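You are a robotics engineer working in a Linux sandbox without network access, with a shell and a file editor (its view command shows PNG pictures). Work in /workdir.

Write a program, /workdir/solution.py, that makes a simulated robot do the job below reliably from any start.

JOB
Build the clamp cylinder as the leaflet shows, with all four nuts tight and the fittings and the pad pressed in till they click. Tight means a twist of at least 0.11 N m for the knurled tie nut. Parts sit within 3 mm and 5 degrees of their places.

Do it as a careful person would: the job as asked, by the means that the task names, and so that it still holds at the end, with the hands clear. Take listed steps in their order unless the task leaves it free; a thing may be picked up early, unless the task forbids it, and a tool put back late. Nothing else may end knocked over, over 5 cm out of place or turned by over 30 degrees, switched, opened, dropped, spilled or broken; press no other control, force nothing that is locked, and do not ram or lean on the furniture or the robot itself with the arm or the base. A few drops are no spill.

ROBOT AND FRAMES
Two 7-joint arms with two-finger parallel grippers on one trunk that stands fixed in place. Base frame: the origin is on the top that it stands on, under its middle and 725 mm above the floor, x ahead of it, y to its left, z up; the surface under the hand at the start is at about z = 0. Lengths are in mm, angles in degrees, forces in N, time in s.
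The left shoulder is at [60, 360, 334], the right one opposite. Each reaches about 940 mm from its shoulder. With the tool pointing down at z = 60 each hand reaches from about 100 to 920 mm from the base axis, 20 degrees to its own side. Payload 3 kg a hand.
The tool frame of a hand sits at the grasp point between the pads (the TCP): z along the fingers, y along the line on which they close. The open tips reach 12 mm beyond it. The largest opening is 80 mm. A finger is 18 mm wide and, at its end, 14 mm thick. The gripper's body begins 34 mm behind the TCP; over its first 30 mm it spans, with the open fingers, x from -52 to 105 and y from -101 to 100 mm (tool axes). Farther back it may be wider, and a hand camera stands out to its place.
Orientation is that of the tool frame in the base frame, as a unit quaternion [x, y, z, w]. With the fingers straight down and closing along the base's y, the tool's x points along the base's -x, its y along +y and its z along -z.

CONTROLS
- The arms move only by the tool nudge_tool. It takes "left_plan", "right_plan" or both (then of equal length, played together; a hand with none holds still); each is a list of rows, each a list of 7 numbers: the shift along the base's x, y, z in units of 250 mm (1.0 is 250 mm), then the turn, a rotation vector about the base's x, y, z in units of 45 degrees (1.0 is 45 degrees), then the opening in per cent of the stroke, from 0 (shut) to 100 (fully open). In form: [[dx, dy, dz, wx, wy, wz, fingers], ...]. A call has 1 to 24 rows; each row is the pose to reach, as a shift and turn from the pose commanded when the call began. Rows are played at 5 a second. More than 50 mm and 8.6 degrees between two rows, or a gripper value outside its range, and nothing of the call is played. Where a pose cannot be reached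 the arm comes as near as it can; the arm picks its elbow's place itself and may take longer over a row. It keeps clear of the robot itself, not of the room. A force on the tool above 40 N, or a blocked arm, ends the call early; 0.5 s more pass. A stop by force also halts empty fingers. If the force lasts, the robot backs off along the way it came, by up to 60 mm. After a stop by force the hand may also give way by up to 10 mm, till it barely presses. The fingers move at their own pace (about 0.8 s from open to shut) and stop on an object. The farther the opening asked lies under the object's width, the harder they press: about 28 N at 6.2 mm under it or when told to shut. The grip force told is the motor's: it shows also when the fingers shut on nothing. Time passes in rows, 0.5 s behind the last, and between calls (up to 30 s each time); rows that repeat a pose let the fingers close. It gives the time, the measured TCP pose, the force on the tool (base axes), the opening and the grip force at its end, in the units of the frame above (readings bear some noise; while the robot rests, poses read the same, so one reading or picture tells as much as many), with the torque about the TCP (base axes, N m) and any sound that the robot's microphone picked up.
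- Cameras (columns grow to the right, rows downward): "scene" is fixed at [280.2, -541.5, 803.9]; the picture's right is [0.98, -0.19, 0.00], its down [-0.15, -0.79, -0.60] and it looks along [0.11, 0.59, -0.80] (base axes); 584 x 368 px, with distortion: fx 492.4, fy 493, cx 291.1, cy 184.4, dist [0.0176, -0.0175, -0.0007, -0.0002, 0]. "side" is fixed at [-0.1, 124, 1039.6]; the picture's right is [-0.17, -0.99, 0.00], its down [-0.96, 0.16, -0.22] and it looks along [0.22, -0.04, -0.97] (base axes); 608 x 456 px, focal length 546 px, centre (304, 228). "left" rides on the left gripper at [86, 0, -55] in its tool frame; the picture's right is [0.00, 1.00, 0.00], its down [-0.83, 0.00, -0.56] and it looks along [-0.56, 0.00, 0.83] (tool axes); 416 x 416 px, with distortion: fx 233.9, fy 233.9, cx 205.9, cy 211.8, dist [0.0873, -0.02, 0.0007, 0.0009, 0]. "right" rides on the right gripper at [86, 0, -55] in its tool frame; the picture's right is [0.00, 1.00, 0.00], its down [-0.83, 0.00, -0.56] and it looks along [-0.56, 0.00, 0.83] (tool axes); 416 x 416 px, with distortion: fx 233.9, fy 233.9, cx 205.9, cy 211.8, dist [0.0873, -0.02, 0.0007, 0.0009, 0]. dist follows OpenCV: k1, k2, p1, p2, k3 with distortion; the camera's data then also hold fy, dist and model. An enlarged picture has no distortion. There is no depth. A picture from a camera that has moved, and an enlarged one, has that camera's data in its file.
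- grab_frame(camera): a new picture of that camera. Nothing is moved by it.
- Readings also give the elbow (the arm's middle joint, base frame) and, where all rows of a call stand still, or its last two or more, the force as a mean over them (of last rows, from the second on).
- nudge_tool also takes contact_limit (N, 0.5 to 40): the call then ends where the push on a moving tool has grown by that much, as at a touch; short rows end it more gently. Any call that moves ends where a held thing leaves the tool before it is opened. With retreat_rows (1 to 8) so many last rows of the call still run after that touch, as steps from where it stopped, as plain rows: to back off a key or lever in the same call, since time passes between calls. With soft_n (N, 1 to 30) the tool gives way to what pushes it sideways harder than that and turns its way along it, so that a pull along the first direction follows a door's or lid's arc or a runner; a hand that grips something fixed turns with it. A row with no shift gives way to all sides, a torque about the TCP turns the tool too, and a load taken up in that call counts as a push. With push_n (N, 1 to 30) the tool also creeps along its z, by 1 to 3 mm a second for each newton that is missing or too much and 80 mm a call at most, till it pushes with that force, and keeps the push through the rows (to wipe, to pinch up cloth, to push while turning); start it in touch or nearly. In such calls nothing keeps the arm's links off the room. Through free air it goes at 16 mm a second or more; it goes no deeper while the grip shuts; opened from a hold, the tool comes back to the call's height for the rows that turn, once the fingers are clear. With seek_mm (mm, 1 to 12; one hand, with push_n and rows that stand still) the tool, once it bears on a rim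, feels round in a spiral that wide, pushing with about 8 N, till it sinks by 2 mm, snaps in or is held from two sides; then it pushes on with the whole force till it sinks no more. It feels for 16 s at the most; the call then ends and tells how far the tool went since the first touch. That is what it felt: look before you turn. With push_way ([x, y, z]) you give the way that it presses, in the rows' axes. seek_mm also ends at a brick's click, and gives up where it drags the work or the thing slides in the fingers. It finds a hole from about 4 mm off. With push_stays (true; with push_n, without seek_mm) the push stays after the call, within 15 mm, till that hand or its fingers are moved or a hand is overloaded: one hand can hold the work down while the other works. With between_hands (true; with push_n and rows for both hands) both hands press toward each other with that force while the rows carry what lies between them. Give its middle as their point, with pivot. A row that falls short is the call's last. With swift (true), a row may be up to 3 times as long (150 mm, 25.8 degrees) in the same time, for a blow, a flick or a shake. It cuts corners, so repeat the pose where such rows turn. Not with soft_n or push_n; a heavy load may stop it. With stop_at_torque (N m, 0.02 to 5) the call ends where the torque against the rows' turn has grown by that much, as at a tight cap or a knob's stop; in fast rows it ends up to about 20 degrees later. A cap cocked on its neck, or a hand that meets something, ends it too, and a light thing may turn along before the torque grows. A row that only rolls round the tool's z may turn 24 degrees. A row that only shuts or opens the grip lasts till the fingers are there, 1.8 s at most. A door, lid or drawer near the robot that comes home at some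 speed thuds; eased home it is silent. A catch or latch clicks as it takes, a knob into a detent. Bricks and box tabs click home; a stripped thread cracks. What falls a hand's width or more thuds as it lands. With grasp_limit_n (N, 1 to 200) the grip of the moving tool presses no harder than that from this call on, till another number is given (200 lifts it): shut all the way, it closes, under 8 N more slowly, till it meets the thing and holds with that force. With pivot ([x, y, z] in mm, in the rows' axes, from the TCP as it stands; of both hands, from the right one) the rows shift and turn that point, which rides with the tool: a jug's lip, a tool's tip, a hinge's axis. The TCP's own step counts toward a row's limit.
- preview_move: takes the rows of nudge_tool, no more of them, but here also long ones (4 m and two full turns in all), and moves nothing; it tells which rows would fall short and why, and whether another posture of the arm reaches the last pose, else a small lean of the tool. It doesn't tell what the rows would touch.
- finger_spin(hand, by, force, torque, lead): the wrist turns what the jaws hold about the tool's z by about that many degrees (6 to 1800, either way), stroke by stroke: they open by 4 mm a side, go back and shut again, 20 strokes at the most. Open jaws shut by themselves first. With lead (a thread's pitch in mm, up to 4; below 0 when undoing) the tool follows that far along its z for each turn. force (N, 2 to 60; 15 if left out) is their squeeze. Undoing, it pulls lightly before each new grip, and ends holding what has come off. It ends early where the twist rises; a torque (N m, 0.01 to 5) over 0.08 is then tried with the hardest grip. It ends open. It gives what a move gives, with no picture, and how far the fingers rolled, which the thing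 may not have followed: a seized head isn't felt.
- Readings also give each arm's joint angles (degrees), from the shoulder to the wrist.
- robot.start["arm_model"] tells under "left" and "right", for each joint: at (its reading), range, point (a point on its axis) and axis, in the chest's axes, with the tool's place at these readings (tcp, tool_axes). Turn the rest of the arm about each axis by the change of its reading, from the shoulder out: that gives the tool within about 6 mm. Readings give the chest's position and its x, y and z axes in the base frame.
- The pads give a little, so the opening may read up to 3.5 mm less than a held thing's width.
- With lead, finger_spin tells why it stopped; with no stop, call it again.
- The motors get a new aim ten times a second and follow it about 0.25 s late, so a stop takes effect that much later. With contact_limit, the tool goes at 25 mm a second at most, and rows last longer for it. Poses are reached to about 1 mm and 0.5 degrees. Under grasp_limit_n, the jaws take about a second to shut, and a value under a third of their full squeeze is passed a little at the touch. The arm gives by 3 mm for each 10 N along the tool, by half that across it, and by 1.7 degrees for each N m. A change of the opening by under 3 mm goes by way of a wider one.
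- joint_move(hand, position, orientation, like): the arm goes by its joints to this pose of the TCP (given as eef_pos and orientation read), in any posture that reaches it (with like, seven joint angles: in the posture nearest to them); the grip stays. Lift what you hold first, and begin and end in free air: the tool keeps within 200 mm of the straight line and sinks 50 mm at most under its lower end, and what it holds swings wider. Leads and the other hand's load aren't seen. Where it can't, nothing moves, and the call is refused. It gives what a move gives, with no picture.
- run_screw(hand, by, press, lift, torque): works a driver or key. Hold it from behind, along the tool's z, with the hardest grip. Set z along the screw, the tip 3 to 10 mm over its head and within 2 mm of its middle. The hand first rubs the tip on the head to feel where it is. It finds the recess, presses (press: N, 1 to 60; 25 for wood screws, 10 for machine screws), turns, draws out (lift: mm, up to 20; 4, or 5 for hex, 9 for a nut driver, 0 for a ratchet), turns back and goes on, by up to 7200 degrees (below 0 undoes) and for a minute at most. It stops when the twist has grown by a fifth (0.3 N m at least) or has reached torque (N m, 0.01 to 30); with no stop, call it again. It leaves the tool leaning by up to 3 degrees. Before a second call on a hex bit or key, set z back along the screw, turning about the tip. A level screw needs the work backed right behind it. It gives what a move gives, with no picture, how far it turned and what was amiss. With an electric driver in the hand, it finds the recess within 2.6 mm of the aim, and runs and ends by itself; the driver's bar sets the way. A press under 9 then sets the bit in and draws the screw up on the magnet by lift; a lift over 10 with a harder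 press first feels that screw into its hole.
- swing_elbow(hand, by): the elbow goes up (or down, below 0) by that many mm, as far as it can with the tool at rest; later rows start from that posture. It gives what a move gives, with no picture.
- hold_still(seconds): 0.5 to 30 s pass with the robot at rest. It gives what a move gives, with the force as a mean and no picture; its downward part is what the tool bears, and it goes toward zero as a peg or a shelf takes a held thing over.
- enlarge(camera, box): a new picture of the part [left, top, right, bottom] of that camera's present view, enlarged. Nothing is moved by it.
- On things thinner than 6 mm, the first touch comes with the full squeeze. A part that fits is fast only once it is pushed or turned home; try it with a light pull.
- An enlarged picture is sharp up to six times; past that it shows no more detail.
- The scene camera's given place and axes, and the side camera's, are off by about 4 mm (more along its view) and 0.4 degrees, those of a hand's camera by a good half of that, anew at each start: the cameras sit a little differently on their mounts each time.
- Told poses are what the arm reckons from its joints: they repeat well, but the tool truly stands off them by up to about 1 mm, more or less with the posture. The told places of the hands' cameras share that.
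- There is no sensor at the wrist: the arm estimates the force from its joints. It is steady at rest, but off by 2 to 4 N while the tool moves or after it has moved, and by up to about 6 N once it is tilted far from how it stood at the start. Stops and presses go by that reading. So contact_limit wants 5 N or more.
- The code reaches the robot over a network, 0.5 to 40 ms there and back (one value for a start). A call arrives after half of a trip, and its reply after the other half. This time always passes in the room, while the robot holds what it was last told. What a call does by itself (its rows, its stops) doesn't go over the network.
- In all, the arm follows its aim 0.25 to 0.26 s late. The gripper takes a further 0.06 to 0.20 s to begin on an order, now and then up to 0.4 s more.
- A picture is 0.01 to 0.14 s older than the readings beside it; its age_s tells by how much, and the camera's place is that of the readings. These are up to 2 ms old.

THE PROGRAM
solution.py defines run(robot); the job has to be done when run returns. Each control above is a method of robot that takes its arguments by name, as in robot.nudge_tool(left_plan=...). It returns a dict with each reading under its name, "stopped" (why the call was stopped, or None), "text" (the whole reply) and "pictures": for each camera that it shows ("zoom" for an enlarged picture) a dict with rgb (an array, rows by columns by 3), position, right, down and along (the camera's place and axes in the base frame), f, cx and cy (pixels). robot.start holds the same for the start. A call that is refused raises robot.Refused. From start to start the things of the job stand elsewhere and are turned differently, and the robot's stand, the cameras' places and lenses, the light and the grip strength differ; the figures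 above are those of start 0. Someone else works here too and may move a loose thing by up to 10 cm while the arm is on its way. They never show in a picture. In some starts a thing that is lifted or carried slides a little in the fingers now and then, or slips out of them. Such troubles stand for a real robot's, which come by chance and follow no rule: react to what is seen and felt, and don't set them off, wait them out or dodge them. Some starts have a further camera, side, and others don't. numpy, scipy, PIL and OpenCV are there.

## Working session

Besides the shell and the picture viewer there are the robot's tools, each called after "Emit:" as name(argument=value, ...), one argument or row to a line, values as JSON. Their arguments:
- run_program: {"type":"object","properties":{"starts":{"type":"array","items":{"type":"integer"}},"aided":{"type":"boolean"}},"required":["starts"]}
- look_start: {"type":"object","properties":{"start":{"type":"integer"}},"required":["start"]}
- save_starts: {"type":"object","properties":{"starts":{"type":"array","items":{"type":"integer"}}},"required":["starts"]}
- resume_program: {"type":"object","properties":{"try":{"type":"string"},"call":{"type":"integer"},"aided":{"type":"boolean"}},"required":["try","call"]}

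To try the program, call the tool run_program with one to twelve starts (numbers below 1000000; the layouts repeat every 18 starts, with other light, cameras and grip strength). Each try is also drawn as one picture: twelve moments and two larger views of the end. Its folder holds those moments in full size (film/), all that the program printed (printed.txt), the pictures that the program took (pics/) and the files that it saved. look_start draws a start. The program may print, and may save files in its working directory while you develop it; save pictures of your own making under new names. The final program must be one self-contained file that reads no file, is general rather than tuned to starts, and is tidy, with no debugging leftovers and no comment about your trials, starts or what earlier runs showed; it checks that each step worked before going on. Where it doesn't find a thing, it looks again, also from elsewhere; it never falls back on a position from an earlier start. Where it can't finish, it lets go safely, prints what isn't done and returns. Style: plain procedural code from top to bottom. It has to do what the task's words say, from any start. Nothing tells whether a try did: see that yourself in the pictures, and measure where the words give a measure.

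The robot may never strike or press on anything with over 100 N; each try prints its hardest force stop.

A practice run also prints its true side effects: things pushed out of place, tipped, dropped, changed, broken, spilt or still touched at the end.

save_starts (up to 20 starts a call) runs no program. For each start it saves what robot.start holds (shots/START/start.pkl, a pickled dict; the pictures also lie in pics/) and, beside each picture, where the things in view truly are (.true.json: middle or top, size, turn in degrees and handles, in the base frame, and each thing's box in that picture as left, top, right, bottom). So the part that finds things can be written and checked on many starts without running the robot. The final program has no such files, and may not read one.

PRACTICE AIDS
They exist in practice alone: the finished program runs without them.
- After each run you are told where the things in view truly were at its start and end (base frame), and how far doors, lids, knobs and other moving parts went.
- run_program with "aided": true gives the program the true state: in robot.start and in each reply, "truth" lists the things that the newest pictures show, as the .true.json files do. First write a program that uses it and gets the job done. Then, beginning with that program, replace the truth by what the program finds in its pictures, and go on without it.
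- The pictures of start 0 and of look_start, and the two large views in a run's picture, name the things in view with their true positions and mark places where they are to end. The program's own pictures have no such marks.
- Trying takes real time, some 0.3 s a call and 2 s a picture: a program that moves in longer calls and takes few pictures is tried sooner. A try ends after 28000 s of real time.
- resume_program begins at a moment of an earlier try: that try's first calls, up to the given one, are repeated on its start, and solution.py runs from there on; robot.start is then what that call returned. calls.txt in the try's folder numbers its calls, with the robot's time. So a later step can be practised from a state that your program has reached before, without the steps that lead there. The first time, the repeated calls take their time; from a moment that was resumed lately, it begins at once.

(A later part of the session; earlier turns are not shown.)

```bash
cd /workdir && ls && wc -l src/* && cat src/10_shapes.py src/20_robot.py src/25_arm.py
```

```text
dev
lay.py
laydraw.py
lg.sh
mk.sh
mont.py
pics
runs
shots
solution.py
src
start0
  244 src/10_shapes.py
   56 src/20_robot.py
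   49 src/25_arm.py
  208 src/30_vision.py
  207 src/40_finding.py
  198 src/50_moving.py
  257 src/60_grasping.py
  370 src/70_assembly.py
 1589 total
"""Builds the clamp cylinder as its leaflet shows.

Lengths are in mm, angles in degrees, forces in N. A pose is a 4 x 4 matrix in the base frame.
Parts are found by fitting their outlines to pictures of the hand cameras.
"""
import itertools

import cv2
import numpy as np
from scipy.spatial.transform import Rotation


class Setback(Exception):
    """Something went amiss, and the step can be begun again."""


class NotDone(Exception):
    """A step that cannot be finished."""


# ---------------------------------------------------------------- poses

def shift(x=0.0, y=0.0, z=0.0):
    pose = np.eye(4)
    pose[:3, 3] = x, y, z
    return pose


def turn(x=0.0, y=0.0, z=0.0):
    pose = np.eye(4)
    pose[:3, :3] = cv2.Rodrigues(np.radians([x, y, z]))[0]
    return pose


def inverse(pose):
    return np.linalg.inv(pose)


def apply(pose, points):
    return np.asarray(points) @ pose[:3, :3].T + pose[:3, 3]


def displaced(pose, step):
    """The pose shifted by step[:3] and turned about its own origin by step[3:]."""
    result = turn(*step[3:]) @ pose
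    result[:3, 3] = pose[:3, 3] + step[:3]
    return result


def step_between(start, end):
    spin = Rotation.from_matrix(end[:3, :3] @ start[:3, :3].T).as_rotvec(degrees=True)
    return np.r_[end[:3, 3] - start[:3, 3], spin]


def length(vector):
    return np.linalg.norm(vector, axis=-1)


def wrapped(angle):
    return (angle + 180) % 360 - 180


def heading(pose):
    """Turn about the vertical, of a part or of the tool, taken from its y axis."""
    return np.degrees(np.arctan2(-pose[0, 1], pose[1, 1]))


def lean(pose):
    return np.degrees(np.arccos(np.clip(pose[2, 2], -1, 1)))


def pointing_down(yaw=0.0, tilt=0.0):
    """Tool orientation; a tilt above 0 raises the camera's side of the hand."""
    return turn(z=yaw) @ turn(y=180 + tilt)


# ---------------------------------------------------------------- shapes

def cylinder(radius, low, high, colour, bore=0.0, bevel=0.6, at=(0, 0)):
    return {"round": True, "middle": np.array([*at, (low + high) / 2]), "colour": colour,
            "half": np.array([radius, radius, (high - low) / 2]), "bore": bore, "bevel": bevel,
            "holes": [(0, 0, bore)] if bore else []}


def block(xs, ys, zs, colour, bevel=0.0, holes=()):
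    spans = np.array([xs, ys, zs], float)
    middle = spans.mean(axis=1)
    return {"round": False, "middle": middle, "colour": colour, "bevel": bevel,
            "half": abs(spans[:, 1] - spans[:, 0]) / 2,
            "holes": [(x - middle[0], y - middle[1], r) for x, y, r in holes]}


def fitting(colour):
    return [cylinder(7.45, 22, 31, colour, bore=2.9), cylinder(7.4, 10, 22, "metal", bevel=0.1),
            cylinder(3.9, 0, 10, "yellow")]


TIE_RODS = [(21, 21), (-21, -21), (21, -21), (-21, 21)]
PORT = 50.0
SHAPES = {
    "foot": [block((-70, 70), (-45, 45), (0, 12), "blue", 1.0),
             block((-29, 29), (-29, 29), (12, 30), "metal", 1.2),
             block((-62, -29), (-12, 12), (12, 30), "metal", 0.6, [(-PORT, 0, 4.5)]),
             cylinder(19.3, 30, 40, "metal", bevel=1.2)]
            + [cylinder(2.85, 30, 119, "metal", bevel=1.0, at=rod) for rod in TIE_RODS],
    "gasket": [cylinder(24.5, 0, 4, "red", bore=20.5)],
    "barrel": [cylinder(22.9, 0, 60, "metal", bore=20.1)],
    "piston": [cylinder(19.4, 0, 15, "yellow", bevel=1.0), cylinder(5.8, 15, 100, "metal", bevel=1.2)],
    "buffer ring": [cylinder(13.95, 0, 10, "yellow", bore=6.35)],
    "head": [block((-29, 29), (-29, 29), (4, 19.8), "metal", 0.6,
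                   [(0, 0, 9.65)] + [(*rod, 3.75) for rod in TIE_RODS]),
             block((29, 62), (-12, 12), (4, 19.8), "metal", 0.6, [(PORT, 0, 4.5)]),
             cylinder(19.3, 0, 4, "metal", bore=9.65)],
    "bush": [cylinder(12.4, 12, 22, "yellow", bore=6.4), cylinder(8.9, 0, 12, "yellow", bore=6.4)],
    "nut": [cylinder(7.7, 0, 14, "black", bore=3.2, bevel=0.9)],
    "red fitting": fitting("red"),
    "blue fitting": fitting("cyan"),
    "pad": [dict(cylinder(12.95, 0, 18, "black", bevel=1.4), socket=6.3)],
    "fitting block": [block((-70, 70), (-22, 22), (0, 20), "wood", 0.6)],
    "gasket rest": [cylinder(42, 0, 4, "metal"), cylinder(26, 4, 9, "metal")],
    "leaflet": [block((0, 322), (-212, 212), (-160, 0), "paper")],
}
RINGS = ("gasket", "barrel", "buffer ring", "nut")
HAND_BODY = [block((-22, 22), (-101, 101), (-105, -34), "metal"), block((-52, -22), (-16, 16), (-80, -40), "metal"),
             block((-28, 28), (-90, 90), (-160, -105), "metal"), cylinder(47, -275, -105, "metal"),
             block((73, 108), (-22, 22), (-83, -50), "black"), block((22, 90), (-12, 12), (-102, -70), "black")]
POST = [cylinder(51, 0, 48, "black"), cylinder(44, 48, 90, "black"), block((-115, 79), (-26, 26), (0, 112), "black"),
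        cylinder(20, 112, 800, "black")]
ARM_BASE = [block((-155, 38), (-97, 97), (0, 20), "paper"), cylinder(86, 0, 60, "paper", at=(-8, 0)),
            cylinder(76, 60, 110, "paper", at=(-5, 0)), cylinder(63, 110, 400, "paper")]
FARTHEST = 735.0
WALL = [block((FARTHEST, FARTHEST + 200), (-900, 900), (0, 1000), "paper")]


def finger_shape(width):
    """Both fingers in the tool frame, as a staircase of blocks."""
    steps = [(9, -1.5, 14.5, -5, 12), (10, 8, 19, -13, -5), (10.5, 12, 24, -22, -13), (11, 10, 25, -34, -22)]
    return [block((-x, x), (side * (width / 2 + inner), side * (width / 2 + outer)), (back, front), "black", 2.0)
            for x, inner, outer, back, front in steps for side in (-1, 1)]


def moved(shape, by):
    return [dict(solid, middle=solid["middle"] + by) for solid in shape]


def corners(shape):
    signs = np.array(list(itertools.product((-1, 1), repeat=3)))
    return np.vstack([solid["middle"] + signs * solid["half"] for solid in shape])


def height_of(kind):
    return corners(SHAPES[kind])[:, 2].max()


def distance_to(shape, pose, points):
    """Signed distance from points to a shape at a pose."""
    local = (points - pose[:3, 3]) @ pose[:3, :3]
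    nearest = np.full(local.shape[:-1], np.inf)
    for solid in shape:
        x, y, z = (abs(local[..., i] - solid["middle"][i]) for i in range(3))
        if solid["round"]:
            r = np.sqrt(x * x + y * y)
            gaps = [np.maximum(r - solid["half"][0], solid["bore"] - r if solid["bore"] else -np.inf)]
        else:
            gaps = [x - solid["half"][0], y - solid["half"][1]]
        gaps = np.array(gaps + [z - solid["half"][2]])
        outside = np.sqrt((np.maximum(gaps, 0) ** 2).sum(axis=0))
        nearest = np.minimum(nearest, outside + np.minimum(gaps.max(axis=0), 0))
    return nearest


def line(start, end, spacing):
    """Edge samples: rows of a point and the edge's direction there."""
    start, way = np.asarray(start, float), np.subtract(end, start)
    count = max(2, int(length(way) / spacing))
    share = (np.arange(count)[:, None] + 0.5) / count
    return np.hstack([start + share * way, np.tile(way / length(way), (count, 1))])


def circle(x, y, z, radius, spacing):
    angle = np.linspace(0, 2 * np.pi, max(10, int(6.3 * radius / spacing)), endpoint=False)
    cos, sin = np.cos(angle), np.sin(angle)
    return np.stack([x + radius * cos, y + radius * sin, z + 0 * cos, -sin, cos, 0 * cos], axis=1)


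def solid_edges(solid, eye, spacing):
    """The rims, edges and side outlines of a solid, as seen from eye."""
    x, y, z = solid["half"] - solid["bevel"] / 2
    eye = eye - solid["middle"]
    edges = [circle(hx, hy, np.copysign(z, eye[2]), r, spacing / 1.5) for hx, hy, r in solid["holes"]]
    if "socket" in solid:
        edges.append(circle(0, 0, -z, solid["socket"], spacing))
    if solid["round"]:
        radius = solid["half"][0]
        edges += [circle(0, 0, level, x, spacing) for level in (-z, z)]
        if length(eye[:2]) > 1.5 * radius:
            spread = np.arccos(radius / length(eye[:2]))
            for angle in np.arctan2(eye[1], eye[0]) + np.array([-spread, spread]):
                at = radius * np.cos(angle), radius * np.sin(angle)
                slant = max(length(eye[:2]) / length(eye), 0.2)
                edges.append(line((*at, -z), (*at, z), spacing / slant))
    else:
        for a, b in itertools.product((-1, 1), repeat=2):
            edges += [line((-x, a * y, b * z), (x, a * y, b * z), spacing),
                      line((a * x, -y, b * z), (a * x, y, b * z), spacing),
                      line((a * x, b * y, -z), (a * x, b * y, z), 1.5 * spacing)]
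    return np.vstack(edges) + np.r_[solid["middle"], 0, 0, 0]


def rim_points(shape, spacing):
    return np.vstack([solid_edges(solid, solid["middle"], spacing) for solid in shape])[:, :3]


def resting_poses(kind):
    """The ways in which a part can rest on the table, upright first."""
    if kind == "gasket":
        return [shift(z=12), shift()]
    turns = {"foot": [], "fitting block": [], "piston": [turn(y=99.1)],
             "head": [turn(y=180), turn(y=-90)]}
    turns = turns.get(kind, [turn(y=90)] if kind in RINGS else [turn(y=90), turn(y=180)])
    points = rim_points(SHAPES[kind], 2)
    return [shift()] + [shift(z=0.3 - apply(pose, points)[:, 2].min()) @ pose for pose in turns]


def in_sight(points, eye, covers):
    """Which points no cover, a pair of shape and pose, hides from eye."""
    rays = eye - points
    reach = np.r_[1.0, 2.0, 3.2, 4.5, 6.0, np.arange(8.0, 170.0, 3.0)]
    samples = points[:, None] + reach[:, None] * (rays / length(rays)[:, None])[:, None]
    seen = np.ones(len(points), bool)
    for shape, pose in covers:
        depth = distance_to(shape, pose, samples[seen])
        seen[seen] = (depth > np.where(reach < 7, -0.65, 0.0)).all(axis=1)
    return seen


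def outline(shape, pose, eye, covers=()):
    """Samples of the edges of a shape that show from eye, in the base frame."""
    spacing = np.clip(max(solid["half"][0] for solid in shape) / 12, 0.9, 3.0)
    edges = np.vstack([solid_edges(solid, apply(inverse(pose), eye), spacing) for solid in shape])
    edges = np.hstack([apply(pose, edges[:, :3]), edges[:, 3:] @ pose[:3, :3].T])
    return edges[in_sight(edges[:, :3], eye, [(shape, pose), *covers])]


# ---------------------------------------------------------------- the robot

HANDS = ("left", "right")
OPEN = 80.0
STRAIGHT_ELBOW = 32.0
CAMERA = shift(85.9, 0, -54.35) @ turn(y=-34.17) @ turn(z=90)


def call(cell, control, **arguments):
    """Runs a control that moves the robot and keeps its readings."""
    reading = cell["reading"] = getattr(cell["robot"], control)(**arguments)
    cell["heard"] += " " + str(reading.get("heard") or "")
    return reading


def tool_pose(cell, hand):
    pose = shift(*cell["reading"][hand + "_eef_pos"])
    pose[:3, :3] = Rotation.from_quat(cell["reading"][hand + "_orientation"]).as_matrix()
    return pose


def width(cell, hand):
    return cell["reading"][hand + "_width"]


def force(cell, hand):
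    return np.array(cell["reading"][hand + "_contact_force"])


def joints(cell, hand):
    return np.array(cell["reading"][hand + "_joint angles"])


def row(step, opening):
    step = np.r_[step, 0, 0, 0][:6]
    return [float(v) for v in (*step[:3] / 250, *step[3:] / 45, np.clip(100 * opening / OPEN, 0, 100))]


def play(cell, hand, steps, **options):
    """One call through steps that all count from the present pose; the grip stays."""
    rows = [row(step, cell["opening"][hand]) for step in steps]
    return call(cell, "nudge_tool", **{hand + "_plan": rows}, **options)


def nudge(cell, hand, step, pace=20.0, rest=0, **options):
    """A straight move by step, at most pace mm a row, with rest still rows after it."""
    step = np.r_[step, 0, 0, 0][:6]
    count = int(np.clip(np.ceil(max(length(step[:3]) / pace, length(step[3:]) / 7)), 1, 24 - rest))
    return play(cell, hand, [step * min(i + 1, count) / count for i in range(count + rest)], **options)


def set_fingers(cell, hand, opening, rows=1, **options):
    cell["opening"][hand] = opening
    return play(cell, hand, [np.zeros(3)] * rows, **options)


def read_arm(start, hand):
    """The arm's joint axes and its tool pose at the start, in the base frame."""
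    model = {key: np.array(value, float) for key, value in start["arm_model"][hand].items()}
    chest = shift(*start["chest position"])
    chest[:3, :3] = np.transpose(start["chest axes"])
    tool = shift(*model["tcp"])
    tool[:3, :3] = model["tool_axes"].T
    return {"at": model["at"], "range": model["range"], "point": apply(chest, model["point"]),
            "axis": model["axis"] @ chest[:3, :3].T / length(model["axis"])[:, None], "tool": chest @ tool}


def arm_at(arm, postures):
    """Tool poses, joint points and joint axes for rows of seven joint angles."""
    chain = np.tile(np.eye(4), (len(postures), 1, 1))
    points, axes = [], []
    for point, axis, angles in zip(arm["point"], arm["axis"], (postures - arm["at"]).T):
        points.append(chain[:, :3, :3] @ point + chain[:, :3, 3])
        axes.append(chain[:, :3, :3] @ axis)
        joint = np.tile(np.eye(4), (len(postures), 1, 1))
        joint[:, :3, :3] = Rotation.from_rotvec(angles[:, None] * axis, degrees=True).as_matrix()
        joint[:, :3, 3] = point - joint[:, :3, :3] @ point
        chain = chain @ joint
    return chain @ arm["tool"], np.stack(points, axis=1), np.stack(axes, axis=1)


def postures_for(arm, tools):
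    """Joint angles with the elbow upright for tool poses, and how many degrees each keeps from its limits."""
    tools = np.asarray(tools)
    away = tools[:, :2, 3] - 207 * tools[:, :2, 2] - arm["point"][0, :2]
    bearing = np.degrees(np.arctan2(away[:, 1], away[:, 0]))
    yaw = np.degrees(np.arctan2(-tools[:, 0, 1], tools[:, 1, 1]))
    sense = np.sign(arm["axis"][0, 2])
    postures = np.tile([0.0, 10, 0, 125, 0, 45, 0], (len(tools), 1))
    postures[:, 0], postures[:, 6] = sense * bearing, sense * (bearing - yaw)
    for _ in range(16):
        reached, points, axes = arm_at(arm, postures)
        spin = Rotation.from_matrix(tools[:, :3, :3] @ reached[:, :3, :3].transpose(0, 2, 1)).as_rotvec()
        error = np.hstack([tools[:, :3, 3] - reached[:, :3, 3], 300 * spin])
        slopes = np.concatenate([np.cross(axes, reached[:, None, :3, 3] - points), 300 * axes], axis=2)
        slopes[:, 2] = 0
        change = np.linalg.solve(slopes @ slopes.transpose(0, 2, 1) + 200 * np.eye(7), slopes @ error[..., None])[..., 0]
        postures += np.degrees(change / np.maximum(1, 2.5 * abs(change).max(axis=1, keepdims=True)))
    middle = arm["range"].mean(axis=1)
    postures = middle + wrapped(postures - middle)
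    spare = np.minimum(postures - arm["range"][:, 0], arm["range"][:, 1] - postures).min(axis=1)
    spare = np.minimum(spare, postures[:, 3] - STRAIGHT_ELBOW)
    return postures, np.where(length(error) < 1, spare, -90.0)
```

```bash
cd /workdir && cat src/30_vision.py src/40_finding.py
```

```text
# ---------------------------------------------------------------- pictures

def camera_pose(picture):
    pose = shift(*picture["position"])
    axes = np.array([picture["right"], picture["down"], picture["along"]]).T
    pose[:3, :3] = Rotation.from_matrix(axes).as_matrix()
    return pose


def take_view(cell, hand, box):
    """An enlarged picture of a hand's camera with its geometry, and what of the hand and its load covers it."""
    picture = cell["robot"].enlarge(camera=hand, box=[int(round(v)) for v in box])["pictures"]["zoom"]
    tool = camera_pose(picture) @ inverse(CAMERA)
    held = cell["held"][hand]
    return {"rgb": picture["rgb"].astype(np.float32), "f": picture["f"], "tool": tool,
            "centre": np.array([picture["cx"], picture["cy"]]) - 0.5, "camera": tool @ cell["mount"][hand],
            "hand": [(finger_shape(width(cell, hand)) + HAND_BODY[:1], tool)],
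            "load": [(SHAPES[held["kind"]], tool @ held["pose"])] if held else [],
            "table": cell["table colour"].get(hand)}


def whole_view(cell, hand, tool):
    """The hand camera's geometry at a tool pose, without a picture."""
    lens = cell["lens"][hand]
    return {"camera": tool @ cell["mount"][hand], "f": lens["f"], "rgb": lens["rgb"],
            "centre": np.array([lens["cx"], lens["cy"]])}


def look_at(cell, hand, points, margin):
    """A picture enlarged so that it shows these points with a margin round them."""
    whole = whole_view(cell, hand, tool_pose(cell, hand))
    size = np.array(whole["rgb"].shape[1::-1])
    around = np.reshape(points, (-1, 1, 3)) + margin * np.vstack([np.eye(3), -np.eye(3)])
    pixels = np.clip(project(whole, around.reshape(-1, 3)), 0, size)
    half = np.clip(np.ptp(pixels, axis=0).max() / 2, size.min() / 12, size.min() / 2)
    middle = np.clip((pixels.min(axis=0) + pixels.max(axis=0)) / 2, half, size - half)
    return take_view(cell, hand, [*middle - half, *middle + half])


def eye_of(view):
    return view["camera"][:3, 3]


def project(view, points):
    local = (points - eye_of(view)) @ view["camera"][:3, :3]
    return view["centre"] + view["f"] * local[..., :2] / np.maximum(local[..., 2:], 1.0)


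def on_level(view, pixels, height):
    """Where the rays through pixels meet a level plane."""
    flat = (np.asarray(pixels) - view["centre"]) / view["f"]
    rays = flat @ view["camera"][:3, :2].T + view["camera"][:3, 2]
    return eye_of(view) + rays * (height - eye_of(view)[2]) / np.minimum(rays[..., 2:], -0.05)


def pixels_per_mm(view, point):
    return view["f"] / max((point - eye_of(view)) @ view["camera"][:3, 2], 20.0)


def in_frame(view, pixels, margin=2):
    return ((pixels > margin) & (pixels < np.array(view["rgb"].shape[1::-1]) - 1 - margin)).all(axis=-1)


def sample(image, pixels):
    """Image values at a two-dimensional array of pixel places."""
    return cv2.remap(image, pixels.astype(np.float32), None, cv2.INTER_LINEAR, borderMode=cv2.BORDER_REPLICATE)


def blurred(view, blur):
    key = "blurred", round(blur, 1)
    if key not in view:
        view[key] = cv2.GaussianBlur(view["rgb"], (0, 0), key[1])
    return view[key]


# ---------------------------------------------------------------- fitting outlines

ON_TABLE = (20, 20, 0, 0, 0, 20)


def edge_pixels(view, edges):
    """Where edge samples lie in the picture, and the direction across each."""
    pixels = project(view, edges[:, :3])
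    along = project(view, edges[:, :3] + 0.01 * edges[:, 3:]) - pixels
    return pixels, along[:, ::-1] * [1, -1] / (length(along)[:, None] + 1e-12)


def edge_strength(view, pixels, across, blur):
    """From 0 to 1: how clearly an edge of the expected direction runs through each pixel."""
    image = blurred(view, blur)

    def change(way):
        return length(sample(image, pixels + blur * way) - sample(image, pixels - blur * way))

    excess = np.maximum(change(across) - 2 * change(across[..., ::-1] * [1, -1]) - 1.0, 0)
    return excess / (excess + 6.0) * in_frame(view, pixels)


def slide_to_edges(view, edges, reach, axes=np.eye(3)[:2]):
    """The shift along two axes, within reach, that lays the edges best on those of the picture, and its score."""
    edges = edges[::max(1, len(edges) // 120)]
    scale = pixels_per_mm(view, edges[:, :3].mean(axis=0))
    across = edge_pixels(view, edges)[1]
    pitch = max(reach / 10, 1 / scale)
    ticks = np.arange(-np.ceil(reach / pitch), np.ceil(reach / pitch) + 1) * pitch
    shifts = np.array(list(itertools.product(ticks, ticks))) @ axes
    pixels = project(view, edges[:, :3] + shifts[:, None])
    scores = edge_strength(view, pixels, across, max(1.0, round(1.4 * pitch * scale) / 2)).mean(axis=1)
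    return shifts[scores.argmax()], scores.max()


def nearest_edges(view, edges, window):
    """For each edge sample: pixels across to the clearest edge nearby, and a weight."""
    pixels, across = edge_pixels(view, edges)
    ticks = np.arange(-window - 1, window + 1.01, 0.25)
    profile = sample(blurred(view, 1.0), pixels[:, None] + ticks[:, None] * across[:, None])
    slope, ticks = length(profile[:, 8:] - profile[:, :-8]), ticks[4:-4]
    best = (slope * np.exp(-0.5 * (ticks / window) ** 2)).argmax(axis=1)
    near = np.clip(best[:, None] + np.arange(-6, 7), 0, len(ticks) - 1)
    peak = np.take_along_axis(slope, near, axis=1)
    top = peak.max(axis=1)
    mass = np.maximum(peak - 0.7 * top[:, None], 1e-9)
    usable = in_frame(view, pixels) & (best > 0) & (best < len(ticks) - 1)
    return (mass * ticks[near]).sum(axis=1) / mass.sum(axis=1), usable * np.clip((top - 4) / 25, 0, 1)


def settle_on_edges(seen, pose, freedom, windows=(6, 4, 3, 2, 2)):
    """Moves a pose till its edges lie on those of the pictures.

    seen holds pairs of a view and edge samples that ride with the pose; freedom tells how far
    the pose may be off along and about the base axes.
    """
    freedom = np.diag(freedom) if np.ndim(freedom) == 1 else freedom
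    origin, total = pose[:3, 3], np.zeros(6)
    for window in windows:
        normal, pull = np.eye(6), -total
        step = freedom @ total
        spin = turn(*step[3:])[:3, :3]
        for view, edges in seen:
            if len(edges) == 0:
                continue
            arms = (edges[:, :3] - origin) @ spin.T
            edges = np.hstack([origin + step[:3] + arms, edges[:, 3:] @ spin.T])
            miss, weight = nearest_edges(view, edges, window)
            pixels, across = edge_pixels(view, edges)
            motions = list(np.eye(3)) + [np.radians(np.cross(axis, arms)) for axis in np.eye(3)]
            slopes = np.array([((project(view, edges[:, :3] + 0.01 * motion) - pixels) * across).sum(axis=1)
                               for motion in motions]).T @ freedom * 100
            weight = 0.3 * weight / (1 + (2 * miss / window) ** 2) ** 2
            normal, pull = normal + (slopes.T * weight) @ slopes, pull + slopes.T @ (weight * miss)
        total = total + np.linalg.solve(normal, pull)
    return displaced(pose, freedom @ total)


def support(view, edges):
    """From 0 to 1: how well the picture bears these edges out."""
    if len(edges) < 8:
        return 0.0
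    pixels, across = edge_pixels(view, edges)
    blur = max(1.0, 0.2 * pixels_per_mm(view, edges[0, :3]))
    strength = edge_strength(view, pixels[None], across, blur)
    return float(strength.sum() / max(in_frame(view, pixels).sum(), 0.6 * len(edges)))


def fit_shape(view, shape, pose, reach, freedom=ON_TABLE, covers=(), axes=np.eye(3)[:2]):
    """The pose near a guess at which a shape fits the picture, and the support for it."""
    edges = outline(shape, pose, eye_of(view), covers)
    if len(edges) < 8:
        return pose, 0.0
    if reach:
        pose = shift(*slide_to_edges(view, edges, reach, axes)[0]) @ pose
        edges = outline(shape, pose, eye_of(view), covers)
    wide = np.clip(0.8 * pixels_per_mm(view, pose[:3, 3]), 3, 8)
    for windows in ((wide, wide, wide, 0.7 * wide), (0.7 * wide, 0.6 * wide, 0.5 * wide, 0.5 * wide)):
        pose = settle_on_edges([(view, edges)], pose, freedom, windows)
        edges = outline(shape, pose, eye_of(view), covers)
    return pose, support(view, edges)


def fit_in_views(views, shape, pose, freedom, covers=()):
    """The pose, very near a guess, that suits several pictures at once."""
    seen = [(view, outline(shape, pose, eye_of(view), [*view["hand"], *view["load"], *covers])) for view in views]
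    return settle_on_edges(seen, pose, freedom, (8, 8, 6, 4, 3, 3))


def pad_edges(side, opening):
    """The clearest edges of one finger's pad, in the tool frame."""
    ends = [((9, 0, 10.55), (9, 7.5, 10.55)), ((9, 9.5, 9), (9, 9.45, -4)), ((9, 14.37, 8), (9, 14.37, -3)),
            ((-9, 0.5, -4.45), (-9, 7.5, -4.45)), ((8, 8.6, -4.45), (-8, 8.6, -4.45))]
    return np.vstack([line(*[(x, side * (opening / 2 + y), z) for x, y, z in pair], 0.6) for pair in ends])


def calibrate_camera(cell, hand):
    """Finds how the camera sits on the hand from where it sees the open fingers."""
    pads = [pad_edges(side, width(cell, hand)) for side in (-1, 1)]
    views = [dict(look_at(cell, hand, apply(tool_pose(cell, hand), edges[:, :3]), 9), camera=CAMERA)
             for edges in pads]
    slides = [slide_to_edges(view, edges, 8, CAMERA[:3, :2].T)[0] for view, edges in zip(views, pads)]
    apart = 2 * pads[1][:, 1].mean()
    first = np.mean(slides, axis=0)
    ray = np.vstack(pads)[:, :3].mean(axis=0) + first - CAMERA[:3, 3]
    first += ray * (apart / (apart + slides[1][1] - slides[0][1]) - 1)
    seen = [(view, edges + np.r_[first, 0, 0, 0]) for view, edges in zip(views, pads)]
    seeming = settle_on_edges(seen, shift(*first), (3, 3, 3, 0.2, 0, 0.2), (8, 8, 6, 4, 3, 3))
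    cell["mount"][hand] = inverse(seeming) @ CAMERA
    return min(support(dict(view, camera=cell["mount"][hand]), edges) for view, edges in zip(views, pads))


# ---------------------------------------------------------------- finding things

WELL_SEEN = 0.42
LEAFLET_SLOPE = turn(y=-55.6)


def colour_mask(view, colour):
    """The pixels of one colour, judged against the table's. Metal shows by its edges alone."""
    tone = np.log((blurred(view, 0.8) + 4) / (view["table"] + 4))
    red, yellow, light = tone[..., 0] - tone[..., 1], tone[..., 1] - tone[..., 2], tone.mean(axis=2)
    plain = (abs(red) < 0.2) & (abs(yellow + 0.05) < 0.27)
    if colour == "metal":
        light = cv2.GaussianBlur(light, (0, 0), max(0.7, view["f"] / 700))
        contrast = cv2.morphologyEx(light, cv2.MORPH_GRADIENT, np.ones((3 + 2 * int(view["f"] / 600),) * 2))
        return plain & (contrast > 0.11)
    return {"red": (red > 0.28) & (yellow < 0.1),
            "cyan": red < -0.33,
            "blue": yellow < -0.28,
            "yellow": yellow > 0.24,
            "wood": (red > 0.07) & (yellow > 0.05) & (yellow < 0.4),
            "black": plain & (light < np.median(light) - 0.42)}[colour]


def patches(view, colour):
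    """Patches of a colour: the middle in pixels, its place at half a part's height and its radius."""
    mask = colour_mask(view, colour).astype(np.uint8)
    mask = cv2.morphologyEx(mask, cv2.MORPH_CLOSE, np.ones((5, 5) if colour in ("metal", "blue") else (3, 3)))
    found = []
    for contour in cv2.findContours(mask, cv2.RETR_LIST, cv2.CHAIN_APPROX_NONE)[0]:
        pixel, radius = cv2.minEnclosingCircle(contour)
        spot = on_level(view, pixel, 12)
        radius = (radius + 0.5) / pixels_per_mm(view, spot)
        if cv2.contourArea(contour, oriented=True) < -4 and 3.5 < radius < 130:
            found.append((np.array(pixel), spot, radius))
    return sorted(found, key=lambda patch: -patch[2])


def kinds_like(colour, radius):
    """The parts that can show as a patch of this colour and size."""
    return [kind for kind, shape in SHAPES.items() if shape[0]["colour"] == colour and kind != "gasket rest"
            and 0.5 * shape[0]["half"].max() < radius < 1.5 * length(np.ptp(corners(shape), axis=0)) / 2 + 5]


def colour_share(view, kind, pose):
    """How much of a part's first solid shows in its own colour."""
    solid = SHAPES[kind][0]
    if solid["colour"] == "metal":
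        return 1.0
    grid = np.array(list(itertools.product(np.linspace(-0.9, 0.9, 9), repeat=3)))
    points = apply(pose, solid["middle"] + grid * solid["half"])
    pixels = project(view, points[distance_to([solid], pose, points) < 0])
    return sample(colour_mask(view, solid["colour"]).astype(np.float32), pixels[None]).mean()


def spun(pose, about, angle):
    return shift(*about) @ turn(z=angle) @ shift(*-about) @ pose


def search_pose(view, shape, guesses, reach, covers):
    """Guesses, each slid to where it fits best, with their scores, the best first."""
    slid = []
    for pose in guesses:
        edges = outline(shape, pose, eye_of(view), covers)
        step, score = slide_to_edges(view, edges, reach) if len(edges) > 8 else (np.zeros(3), 0)
        slid.append((shift(*step) @ pose, score))
    return sorted(slid, key=lambda pair: -pair[1])


def fit_resting(view, shape, resting, pixel, covers):
    """The best pose and its support for a shape that rests in a given way with its first solid near a pixel."""
    middle = shape[0]["middle"]
    spot = on_level(view, pixel, apply(resting, middle)[2])
    pose = shift(*spot - apply(resting, middle)) @ resting
    reach = 22 if shape[0]["colour"] == "metal" else 5 + shape[0]["half"].max() / 4
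    if shape[0]["round"] and abs(resting[2, 2]) > 0.9:
        guesses = search_pose(view, shape, [pose], reach, covers)
    else:
        guesses = search_pose(view, shape, [spun(pose, spot, a) for a in range(0, 360, 15)], reach, covers)[:2]
        guesses += [(spun(pose, apply(pose, middle), 180), score) for pose, score in guesses]
        for step in (5, 1.7):
            guesses = [search_pose(view, shape, [spun(pose, apply(pose, middle), a) for a in (-step, 0, step)],
                                   reach * step / 10, covers)[0] for pose, _ in guesses]
    return max((fit_shape(view, shape, pose, 3, covers=covers) for pose, _ in guesses), key=lambda pair: pair[1])


def evidence(view, shape, pose, borne_out, covers):
    """Grows with the length of the edges that a fit explains, so that fuller explanations win."""
    edges = outline(shape, pose, eye_of(view), covers)
    cells = np.round(project(view, edges[:, :3]) / (3 * pixels_per_mm(view, pose[:3, 3])))
    return (borne_out - 0.3) * len(np.unique(cells, axis=0))


def recognise(cell, view, kinds, pixel):
    """The thing of one of these kinds that shows at a pixel, or None."""
    covers, fits = view["hand"] + view["load"], []
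    for fallen in (False, True):
        for kind in kinds:
            shape = shape_of(cell, kind)
            for resting in resting_poses(kind):
                if (lean(resting) > 1) == fallen:
                    pose, borne_out = fit_resting(view, shape, resting, pixel, covers)
                    if borne_out > WELL_SEEN + 0.08 * fallen and colour_share(view, kind, pose) > 0.2:
                        thing = {"kind": kind, "pose": pose, "support": borne_out}
                        fits.append((evidence(view, shape, pose, borne_out, covers), thing))
        if any(thing["support"] > 0.58 for _, thing in fits):
            break
    return max(fits, key=lambda fit: fit[0])[1] if fits else None


def find_leaflet(view):
    """The leaflet as a thing, from its blue panel and the lines between its panels."""
    lines = [line((x, -205, 0), (x, 205, 0), 8) for x in (0, 94, 179)]
    lines += [line((8, y, 0), (240, y, 0), 8) for y in (-208, -102, 0, 102, 208)]
    lines, panel = np.vstack(lines), apply(LEAFLET_SLOPE, [42, -153, 0])
    best = {"kind": "leaflet", "pose": None, "support": 0.0}
    for pixel, _, radius in patches(view, "blue"):
        for yaw in range(-30, 31, 2) if 35 < radius < 85 else ():
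            pose = shift(*on_level(view, pixel, panel[2])) @ turn(z=yaw) @ shift(*-panel) @ LEAFLET_SLOPE
            edges = np.hstack([apply(pose, lines[:, :3]), lines[:, 3:] @ pose[:3, :3].T])
            edges = edges[in_frame(view, project(view, edges[:, :3]))]
            if len(edges) > len(lines) / 2:
                step, score = slide_to_edges(view, edges, 20)
                if score > best["support"]:
                    best.update(pose=shift(*step) @ pose, support=score)
    return best


def things_of(cell, kind):
    """The listed things of a kind, the best seen first."""
    return sorted((thing for thing in cell["things"] if thing["kind"] == kind), key=lambda thing: -thing["support"])


def forget(cell, thing):
    cell["things"] = [other for other in cell["things"] if other is not thing]


def note(cell, thing):
    """Lists a thing. Of the large ones only the newest is kept."""
    if thing["kind"] in ("foot", "leaflet", "fitting block", "gasket rest"):
        cell["things"] = [other for other in cell["things"] if other["kind"] != thing["kind"]]
    cell["things"] = cell["things"] + [thing]
    if thing["kind"] == "gasket" and not things_of(cell, "gasket rest"):
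        note(cell, {"kind": "gasket rest", "pose": shift(*thing["pose"][:2, 3]), "support": thing["support"]})


def shape_of(cell, kind):
    """A kind's shape; that of the foot takes in the parts built onto it."""
    built = cell["built"] if kind == "foot" else []
    return SHAPES[kind] + [solid for part in built for solid in moved(SHAPES[part["kind"]], part["at"])]


def surroundings(cell, but=None):
    """Pairs of shape and pose for all that stands on or by the table."""
    bases = [(ARM_BASE, shift(*arm["point"][0, :2])) for arm in cell["arm"].values()]
    things = [(shape_of(cell, thing["kind"]), thing["pose"]) for thing in cell["things"] if thing is not but]
    return [(POST, shift()), (WALL, shift())] + bases + things


def accounted_for(cell, view, spot):
    """Whether the ray to a spot meets the hand or something known."""
    ray = spot + np.linspace(-0.03, 0.9, 200)[:, None] * (eye_of(view) - spot)
    return any(distance_to([dict(solid, bore=0) for solid in shape], pose, ray).min() < 2.5
               for shape, pose in view["hand"] + view["load"] + surroundings(cell)
               if shape[0] is not SHAPES["gasket rest"][0])


def still_there(cell, view, thing):
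    """False if the picture shows the thing's place well, but not the thing."""
    shape, pose = shape_of(cell, thing["kind"]), thing["pose"]
    covers = view["hand"] + view["load"] + surroundings(cell, thing)
    points = apply(pose, corners(shape[:1]))
    if not in_frame(view, project(view, points)).all() or in_sight(points, eye_of(view), covers).mean() < 0.7:
        return True
    if shape[0]["colour"] != "metal" and shape[0]["half"][0] < 20:
        return colour_share(view, thing["kind"], pose) > 0.2
    return slide_to_edges(view, outline(shape, pose, eye_of(view)), 3)[1] > 0.27


def scan(cell, hand, near=None):
    """Brings the list of things up to date with what a hand's camera sees, or with that near one spot."""
    whole = take_view(cell, hand, [0, 0, *cell["lens"][hand]["rgb"].shape[1::-1]])
    if whole["table"] is None:
        whole["table"] = cell["table colour"][hand] = np.median(whole["rgb"][:240].reshape(-1, 3), axis=0)
    if near is None:
        leaflet = find_leaflet(whole)
        if leaflet["support"] > max([0.36] + [old["support"] - 0.05 for old in things_of(cell, "leaflet")]):
            note(cell, leaflet)

    def matters(spot):
        within = length(spot[:2] - eye_of(whole)[:2]) < 1.5 * eye_of(whole)[2] and 0 < spot[0] < FARTHEST - 20
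        return within and (near is None or length(spot[:2] - near[:2]) < 140)

    for thing in cell["things"]:
        if thing["kind"] not in ("leaflet", "gasket rest") and matters(thing["pose"][:3, 3]):
            if not still_there(cell, whole, thing):
                forget(cell, thing)
    for colour in ("blue", "wood", "red", "cyan", "yellow", "metal", "black"):
        for pixel, spot, radius in patches(whole, colour):
            kinds = kinds_like(colour, radius)
            if kinds and matters(spot) and not accounted_for(cell, whole, spot):
                size = max(length(np.ptp(corners(SHAPES[kind]), axis=0)) for kind in kinds)
                view = look_at(cell, hand, spot, 12 + 0.6 * size)
                thing = recognise(cell, view, kinds, project(view, spot))
                if thing:
                    note(cell, thing)
```

```bash
cd /workdir && cat src/50_moving.py
```

```text
# ---------------------------------------------------------------- keeping clear

AMPLE = 30.0


def hand_shape(opening):
    return finger_shape(opening) + HAND_BODY


def other_hand(hand):
    return HANDS[hand == "left"]


def gaps(shape, poses, others):
    """For each pose of a shape, how far it keeps from other shapes, up to AMPLE."""
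    poses = np.asarray(poses)
    points = rim_points(shape, 9) @ poses[:, :3, :3].transpose(0, 2, 1) + poses[:, None, :3, 3]
    low, high = points.min(axis=1) - AMPLE, points.max(axis=1) + AMPLE
    nearest = np.full(len(poses), AMPLE)
    for other, at in others:
        box = apply(at, corners(other))
        near = ((low < box.max(axis=0)) & (high > box.min(axis=0))).all(axis=1) & (nearest > -3)
        if near.any():
            nearest[near] = np.minimum(nearest[near], distance_to(other, at, points[near]).min(axis=1))
            theirs = apply(at, rim_points(other, max(6, np.ptp(box, axis=0).max() / 25)))
            local = (theirs - poses[near, None, :3, 3]) @ poses[near, :3, :3]
            nearest[near] = np.minimum(nearest[near], distance_to(shape, shift(), local).min(axis=1))
    return nearest


def lowest(shape, poses):
    """For each pose of a shape, its height over the table."""
    poses = np.asarray(poses)
    return (poses[:, 2, :3] @ rim_points(shape, 3).T).min(axis=1) + poses[:, 2, 3]


def arm_balls(arm, postures):
    """Middles and radii of balls that cover an arm; the first three are at its shoulder."""
    _, points, axes = arm_at(arm, np.asarray(postures))
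    shoulder, elbow, wrist = points[:, 1], points[:, 3], points[:, 5]
    inward = -np.sign(arm["point"][0, 1]) * axes[:, 5]
    middles = [shoulder - 70 * axes[:, 1], shoulder + 70 * axes[:, 1], (shoulder + elbow) / 2, elbow,
               (elbow + wrist) / 2 + 35 * inward, wrist, wrist + 78 * inward]
    return np.stack(middles, axis=1), np.array([62, 62, 75, 100, 80, 60, 56])


def arm_obstacles(cell, hand, posture):
    """An arm and its hand as shapes that the other must keep clear of."""
    arm = cell["arm"][hand]
    middles, radii = arm_balls(arm, [posture])
    links = [([cylinder(radius, -radius, radius, "paper")], shift(*middle)) for middle, radius in zip(middles[0], radii)]
    return links + [(hand_shape(OPEN), arm_at(arm, posture[None])[0][0])]


def room_for_arm(cell, hand, postures, others):
    middles, radii = arm_balls(cell["arm"][hand], postures)
    return np.min([(distance_to(shape, at, middles) - radii)[:, 3:].min(axis=1) for shape, at in others], axis=0)


# ---------------------------------------------------------------- travelling

CRUISING_HEIGHTS = (70, 120, 160, 200, 250, 310, 370, 430)


def at_height(pose, height):
    return shift(z=max(0.0, height - pose[2, 3])) @ pose


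def straight(start, end, pace):
    """Poses from start, left out, to end."""
    step = step_between(start, end)
    count = int(np.ceil(max(length(step[:3]) / pace, length(step[3:]) / 7.5) - 0.02))
    return [displaced(start, step * (i + 1) / count) for i in range(count)]


def beeline(arm, start, end):
    """Poses on a straight way from start to end, or None if the arm cannot follow it."""
    poses = straight(start, end, 42)
    postures, spare = postures_for(arm, [start] + poses)
    smooth = abs(np.diff(postures, axis=0)).max(initial=0) < 25
    return poses if smooth and spare.min() >= min(spare[0], 1) else None


def sweep(arm, start, end):
    """Poses from start to end along which all joints turn evenly, or None if either is out of reach."""
    (first, last), spare = postures_for(arm, [start, end])
    for count in range(1, 90) if spare[0] > -20 and spare[1] > 0 else ():
        share = np.linspace(0, 1, count + 1)
        poses = arm_at(arm, first + share[:, None] * (last - first))[0]
        poses[:, 2, 3] = start[2, 3] + share * (end[2, 3] - start[2, 3])
        steps = np.array([step_between(*pair) for pair in zip(poses, poses[1:])])
        if length(steps[:, :3]).max() < 42 and length(steps[:, 3:]).max() < 8:
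            return [*poses[1:-1], end]
    return None


def ways(arm, start, goal):
    """Ways that the arm can take: up, across and down, the low and direct ones first."""
    midway = shift(370, 100 * np.sign(arm["point"][0, 1])) @ pointing_down()
    for detour, height, across in itertools.product((0, 1, 2), CRUISING_HEIGHTS, (beeline, sweep)):
        stops = [at_height(pose, height if detour < 2 else 0) for pose in (start, goal)]
        stops[1:1] = [at_height(midway, height)] * (detour > 0)
        legs = [across(arm, *pair) for pair in zip(stops, stops[1:])]
        if all(leg is not None for leg in legs):
            yield straight(start, stops[0], 25) + sum(legs, []) + straight(stops[-1], goal, 30)


def route(cell, hand, goal):
    """The first way to a goal that leaves the hand and its load enough room, else the roomiest free one, else None."""
    start, held = tool_pose(cell, hand), cell["held"][hand]
    others = surroundings(cell) + arm_obstacles(cell, other_hand(hand), joints(cell, other_hand(hand)))
    shape = hand_shape(max(cell["opening"][hand], width(cell, hand)))

    def room(poses):
        free = np.minimum(gaps(shape, poses, others), lowest(shape, poses))
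        if held:
            free = np.minimum(free, gaps(SHAPES[held["kind"]], np.asarray(poses) @ held["pose"], others))
        postures, spare = postures_for(cell["arm"][hand], poses)
        return np.minimum(free, np.where(spare > -20, room_for_arm(cell, hand, postures, others), -1))

    def wanted(poses):
        """Less room will do near the ends of the way."""
        steps = np.array([[step_between(end, pose) for end in (start, goal)] for pose in poses])
        return np.minimum((at_ends - 1 + 0.15 * length(steps[..., [0, 1, 3, 4, 5]])).min(axis=1), 20)

    at_ends = np.minimum(room([start, goal]), 6)
    best, least_lack = None, 15
    for poses in ways(cell["arm"][hand], start, goal):
        samples = poses + [displaced(a, step_between(a, b) / 2) for a, b in zip([start] + poses, poses)]
        free = room(samples)
        lack = (wanted(samples) - free).max()
        if lack < least_lack - 1 and free.min() > min(at_ends.min() - 1, 3):
            best, least_lack = poses, lack
        if least_lack < 1:
            break
    return best


def follow(cell, hand, poses):
    """Plays poses as rows; False if the robot was stopped."""
    while poses:
        start = tool_pose(cell, hand)
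        poses = straight(start, poses[0], 44)[:-1] + poses
        if play(cell, hand, [step_between(start, pose) for pose in poses[:24]])["stopped"]:
            return False
        poses = poses[24:]
    return True


def is_at(cell, hand, pose, within=3.0):
    step = step_between(tool_pose(cell, hand), pose)
    return length(step[:3]) < within and length(step[3:]) < within / 2


def straighten_arm(cell, hand, goal):
    """Brings the arm to a pose nearby in the planned posture, if its rows have left it in another."""
    posture = postures_for(cell["arm"][hand], [goal])[0][0]
    if not is_at(cell, hand, goal) or abs(joints(cell, hand) - posture).max() > 25:
        try:
            call(cell, "joint_move", hand=hand, position=goal[:3, 3].tolist(), like=posture.tolist(),
                 orientation=Rotation.from_matrix(goal[:3, :3]).as_quat().tolist())
        except cell["robot"].Refused:
            pass


def travel(cell, hand, goal):
    """Takes a hand to a pose in free air."""
    if is_at(cell, hand, goal):
        return
    poses = route(cell, hand, goal)
    if poses and not follow(cell, hand, poses):
        raise Setback("the hand was stopped on its way")
    if poses and is_at(cell, hand, goal, 80):
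        straighten_arm(cell, hand, goal)
    if not is_at(cell, hand, goal):
        cell["unreached"].append((hand, goal))
        raise Setback("the hand has no way to its goal")


def move_to(cell, hand, goal, pace=20.0, **options):
    """A short straight move."""
    return nudge(cell, hand, step_between(tool_pose(cell, hand), goal), pace, **options)


def parking_pose(cell, hand):
    shoulder = cell["arm"][hand]["point"][0]
    return shift(*shoulder[:2]) @ turn(z=55 * np.sign(shoulder[1])) @ shift(330, 0, 400) @ pointing_down()


def parked_arm(cell, hand):
    return arm_obstacles(cell, hand, postures_for(cell["arm"][hand], [parking_pose(cell, hand)])[0][0])


def take_over(cell, hand):
    """Gets the other arm out of this hand's way."""
    travel(cell, other_hand(hand), parking_pose(cell, other_hand(hand)))
```

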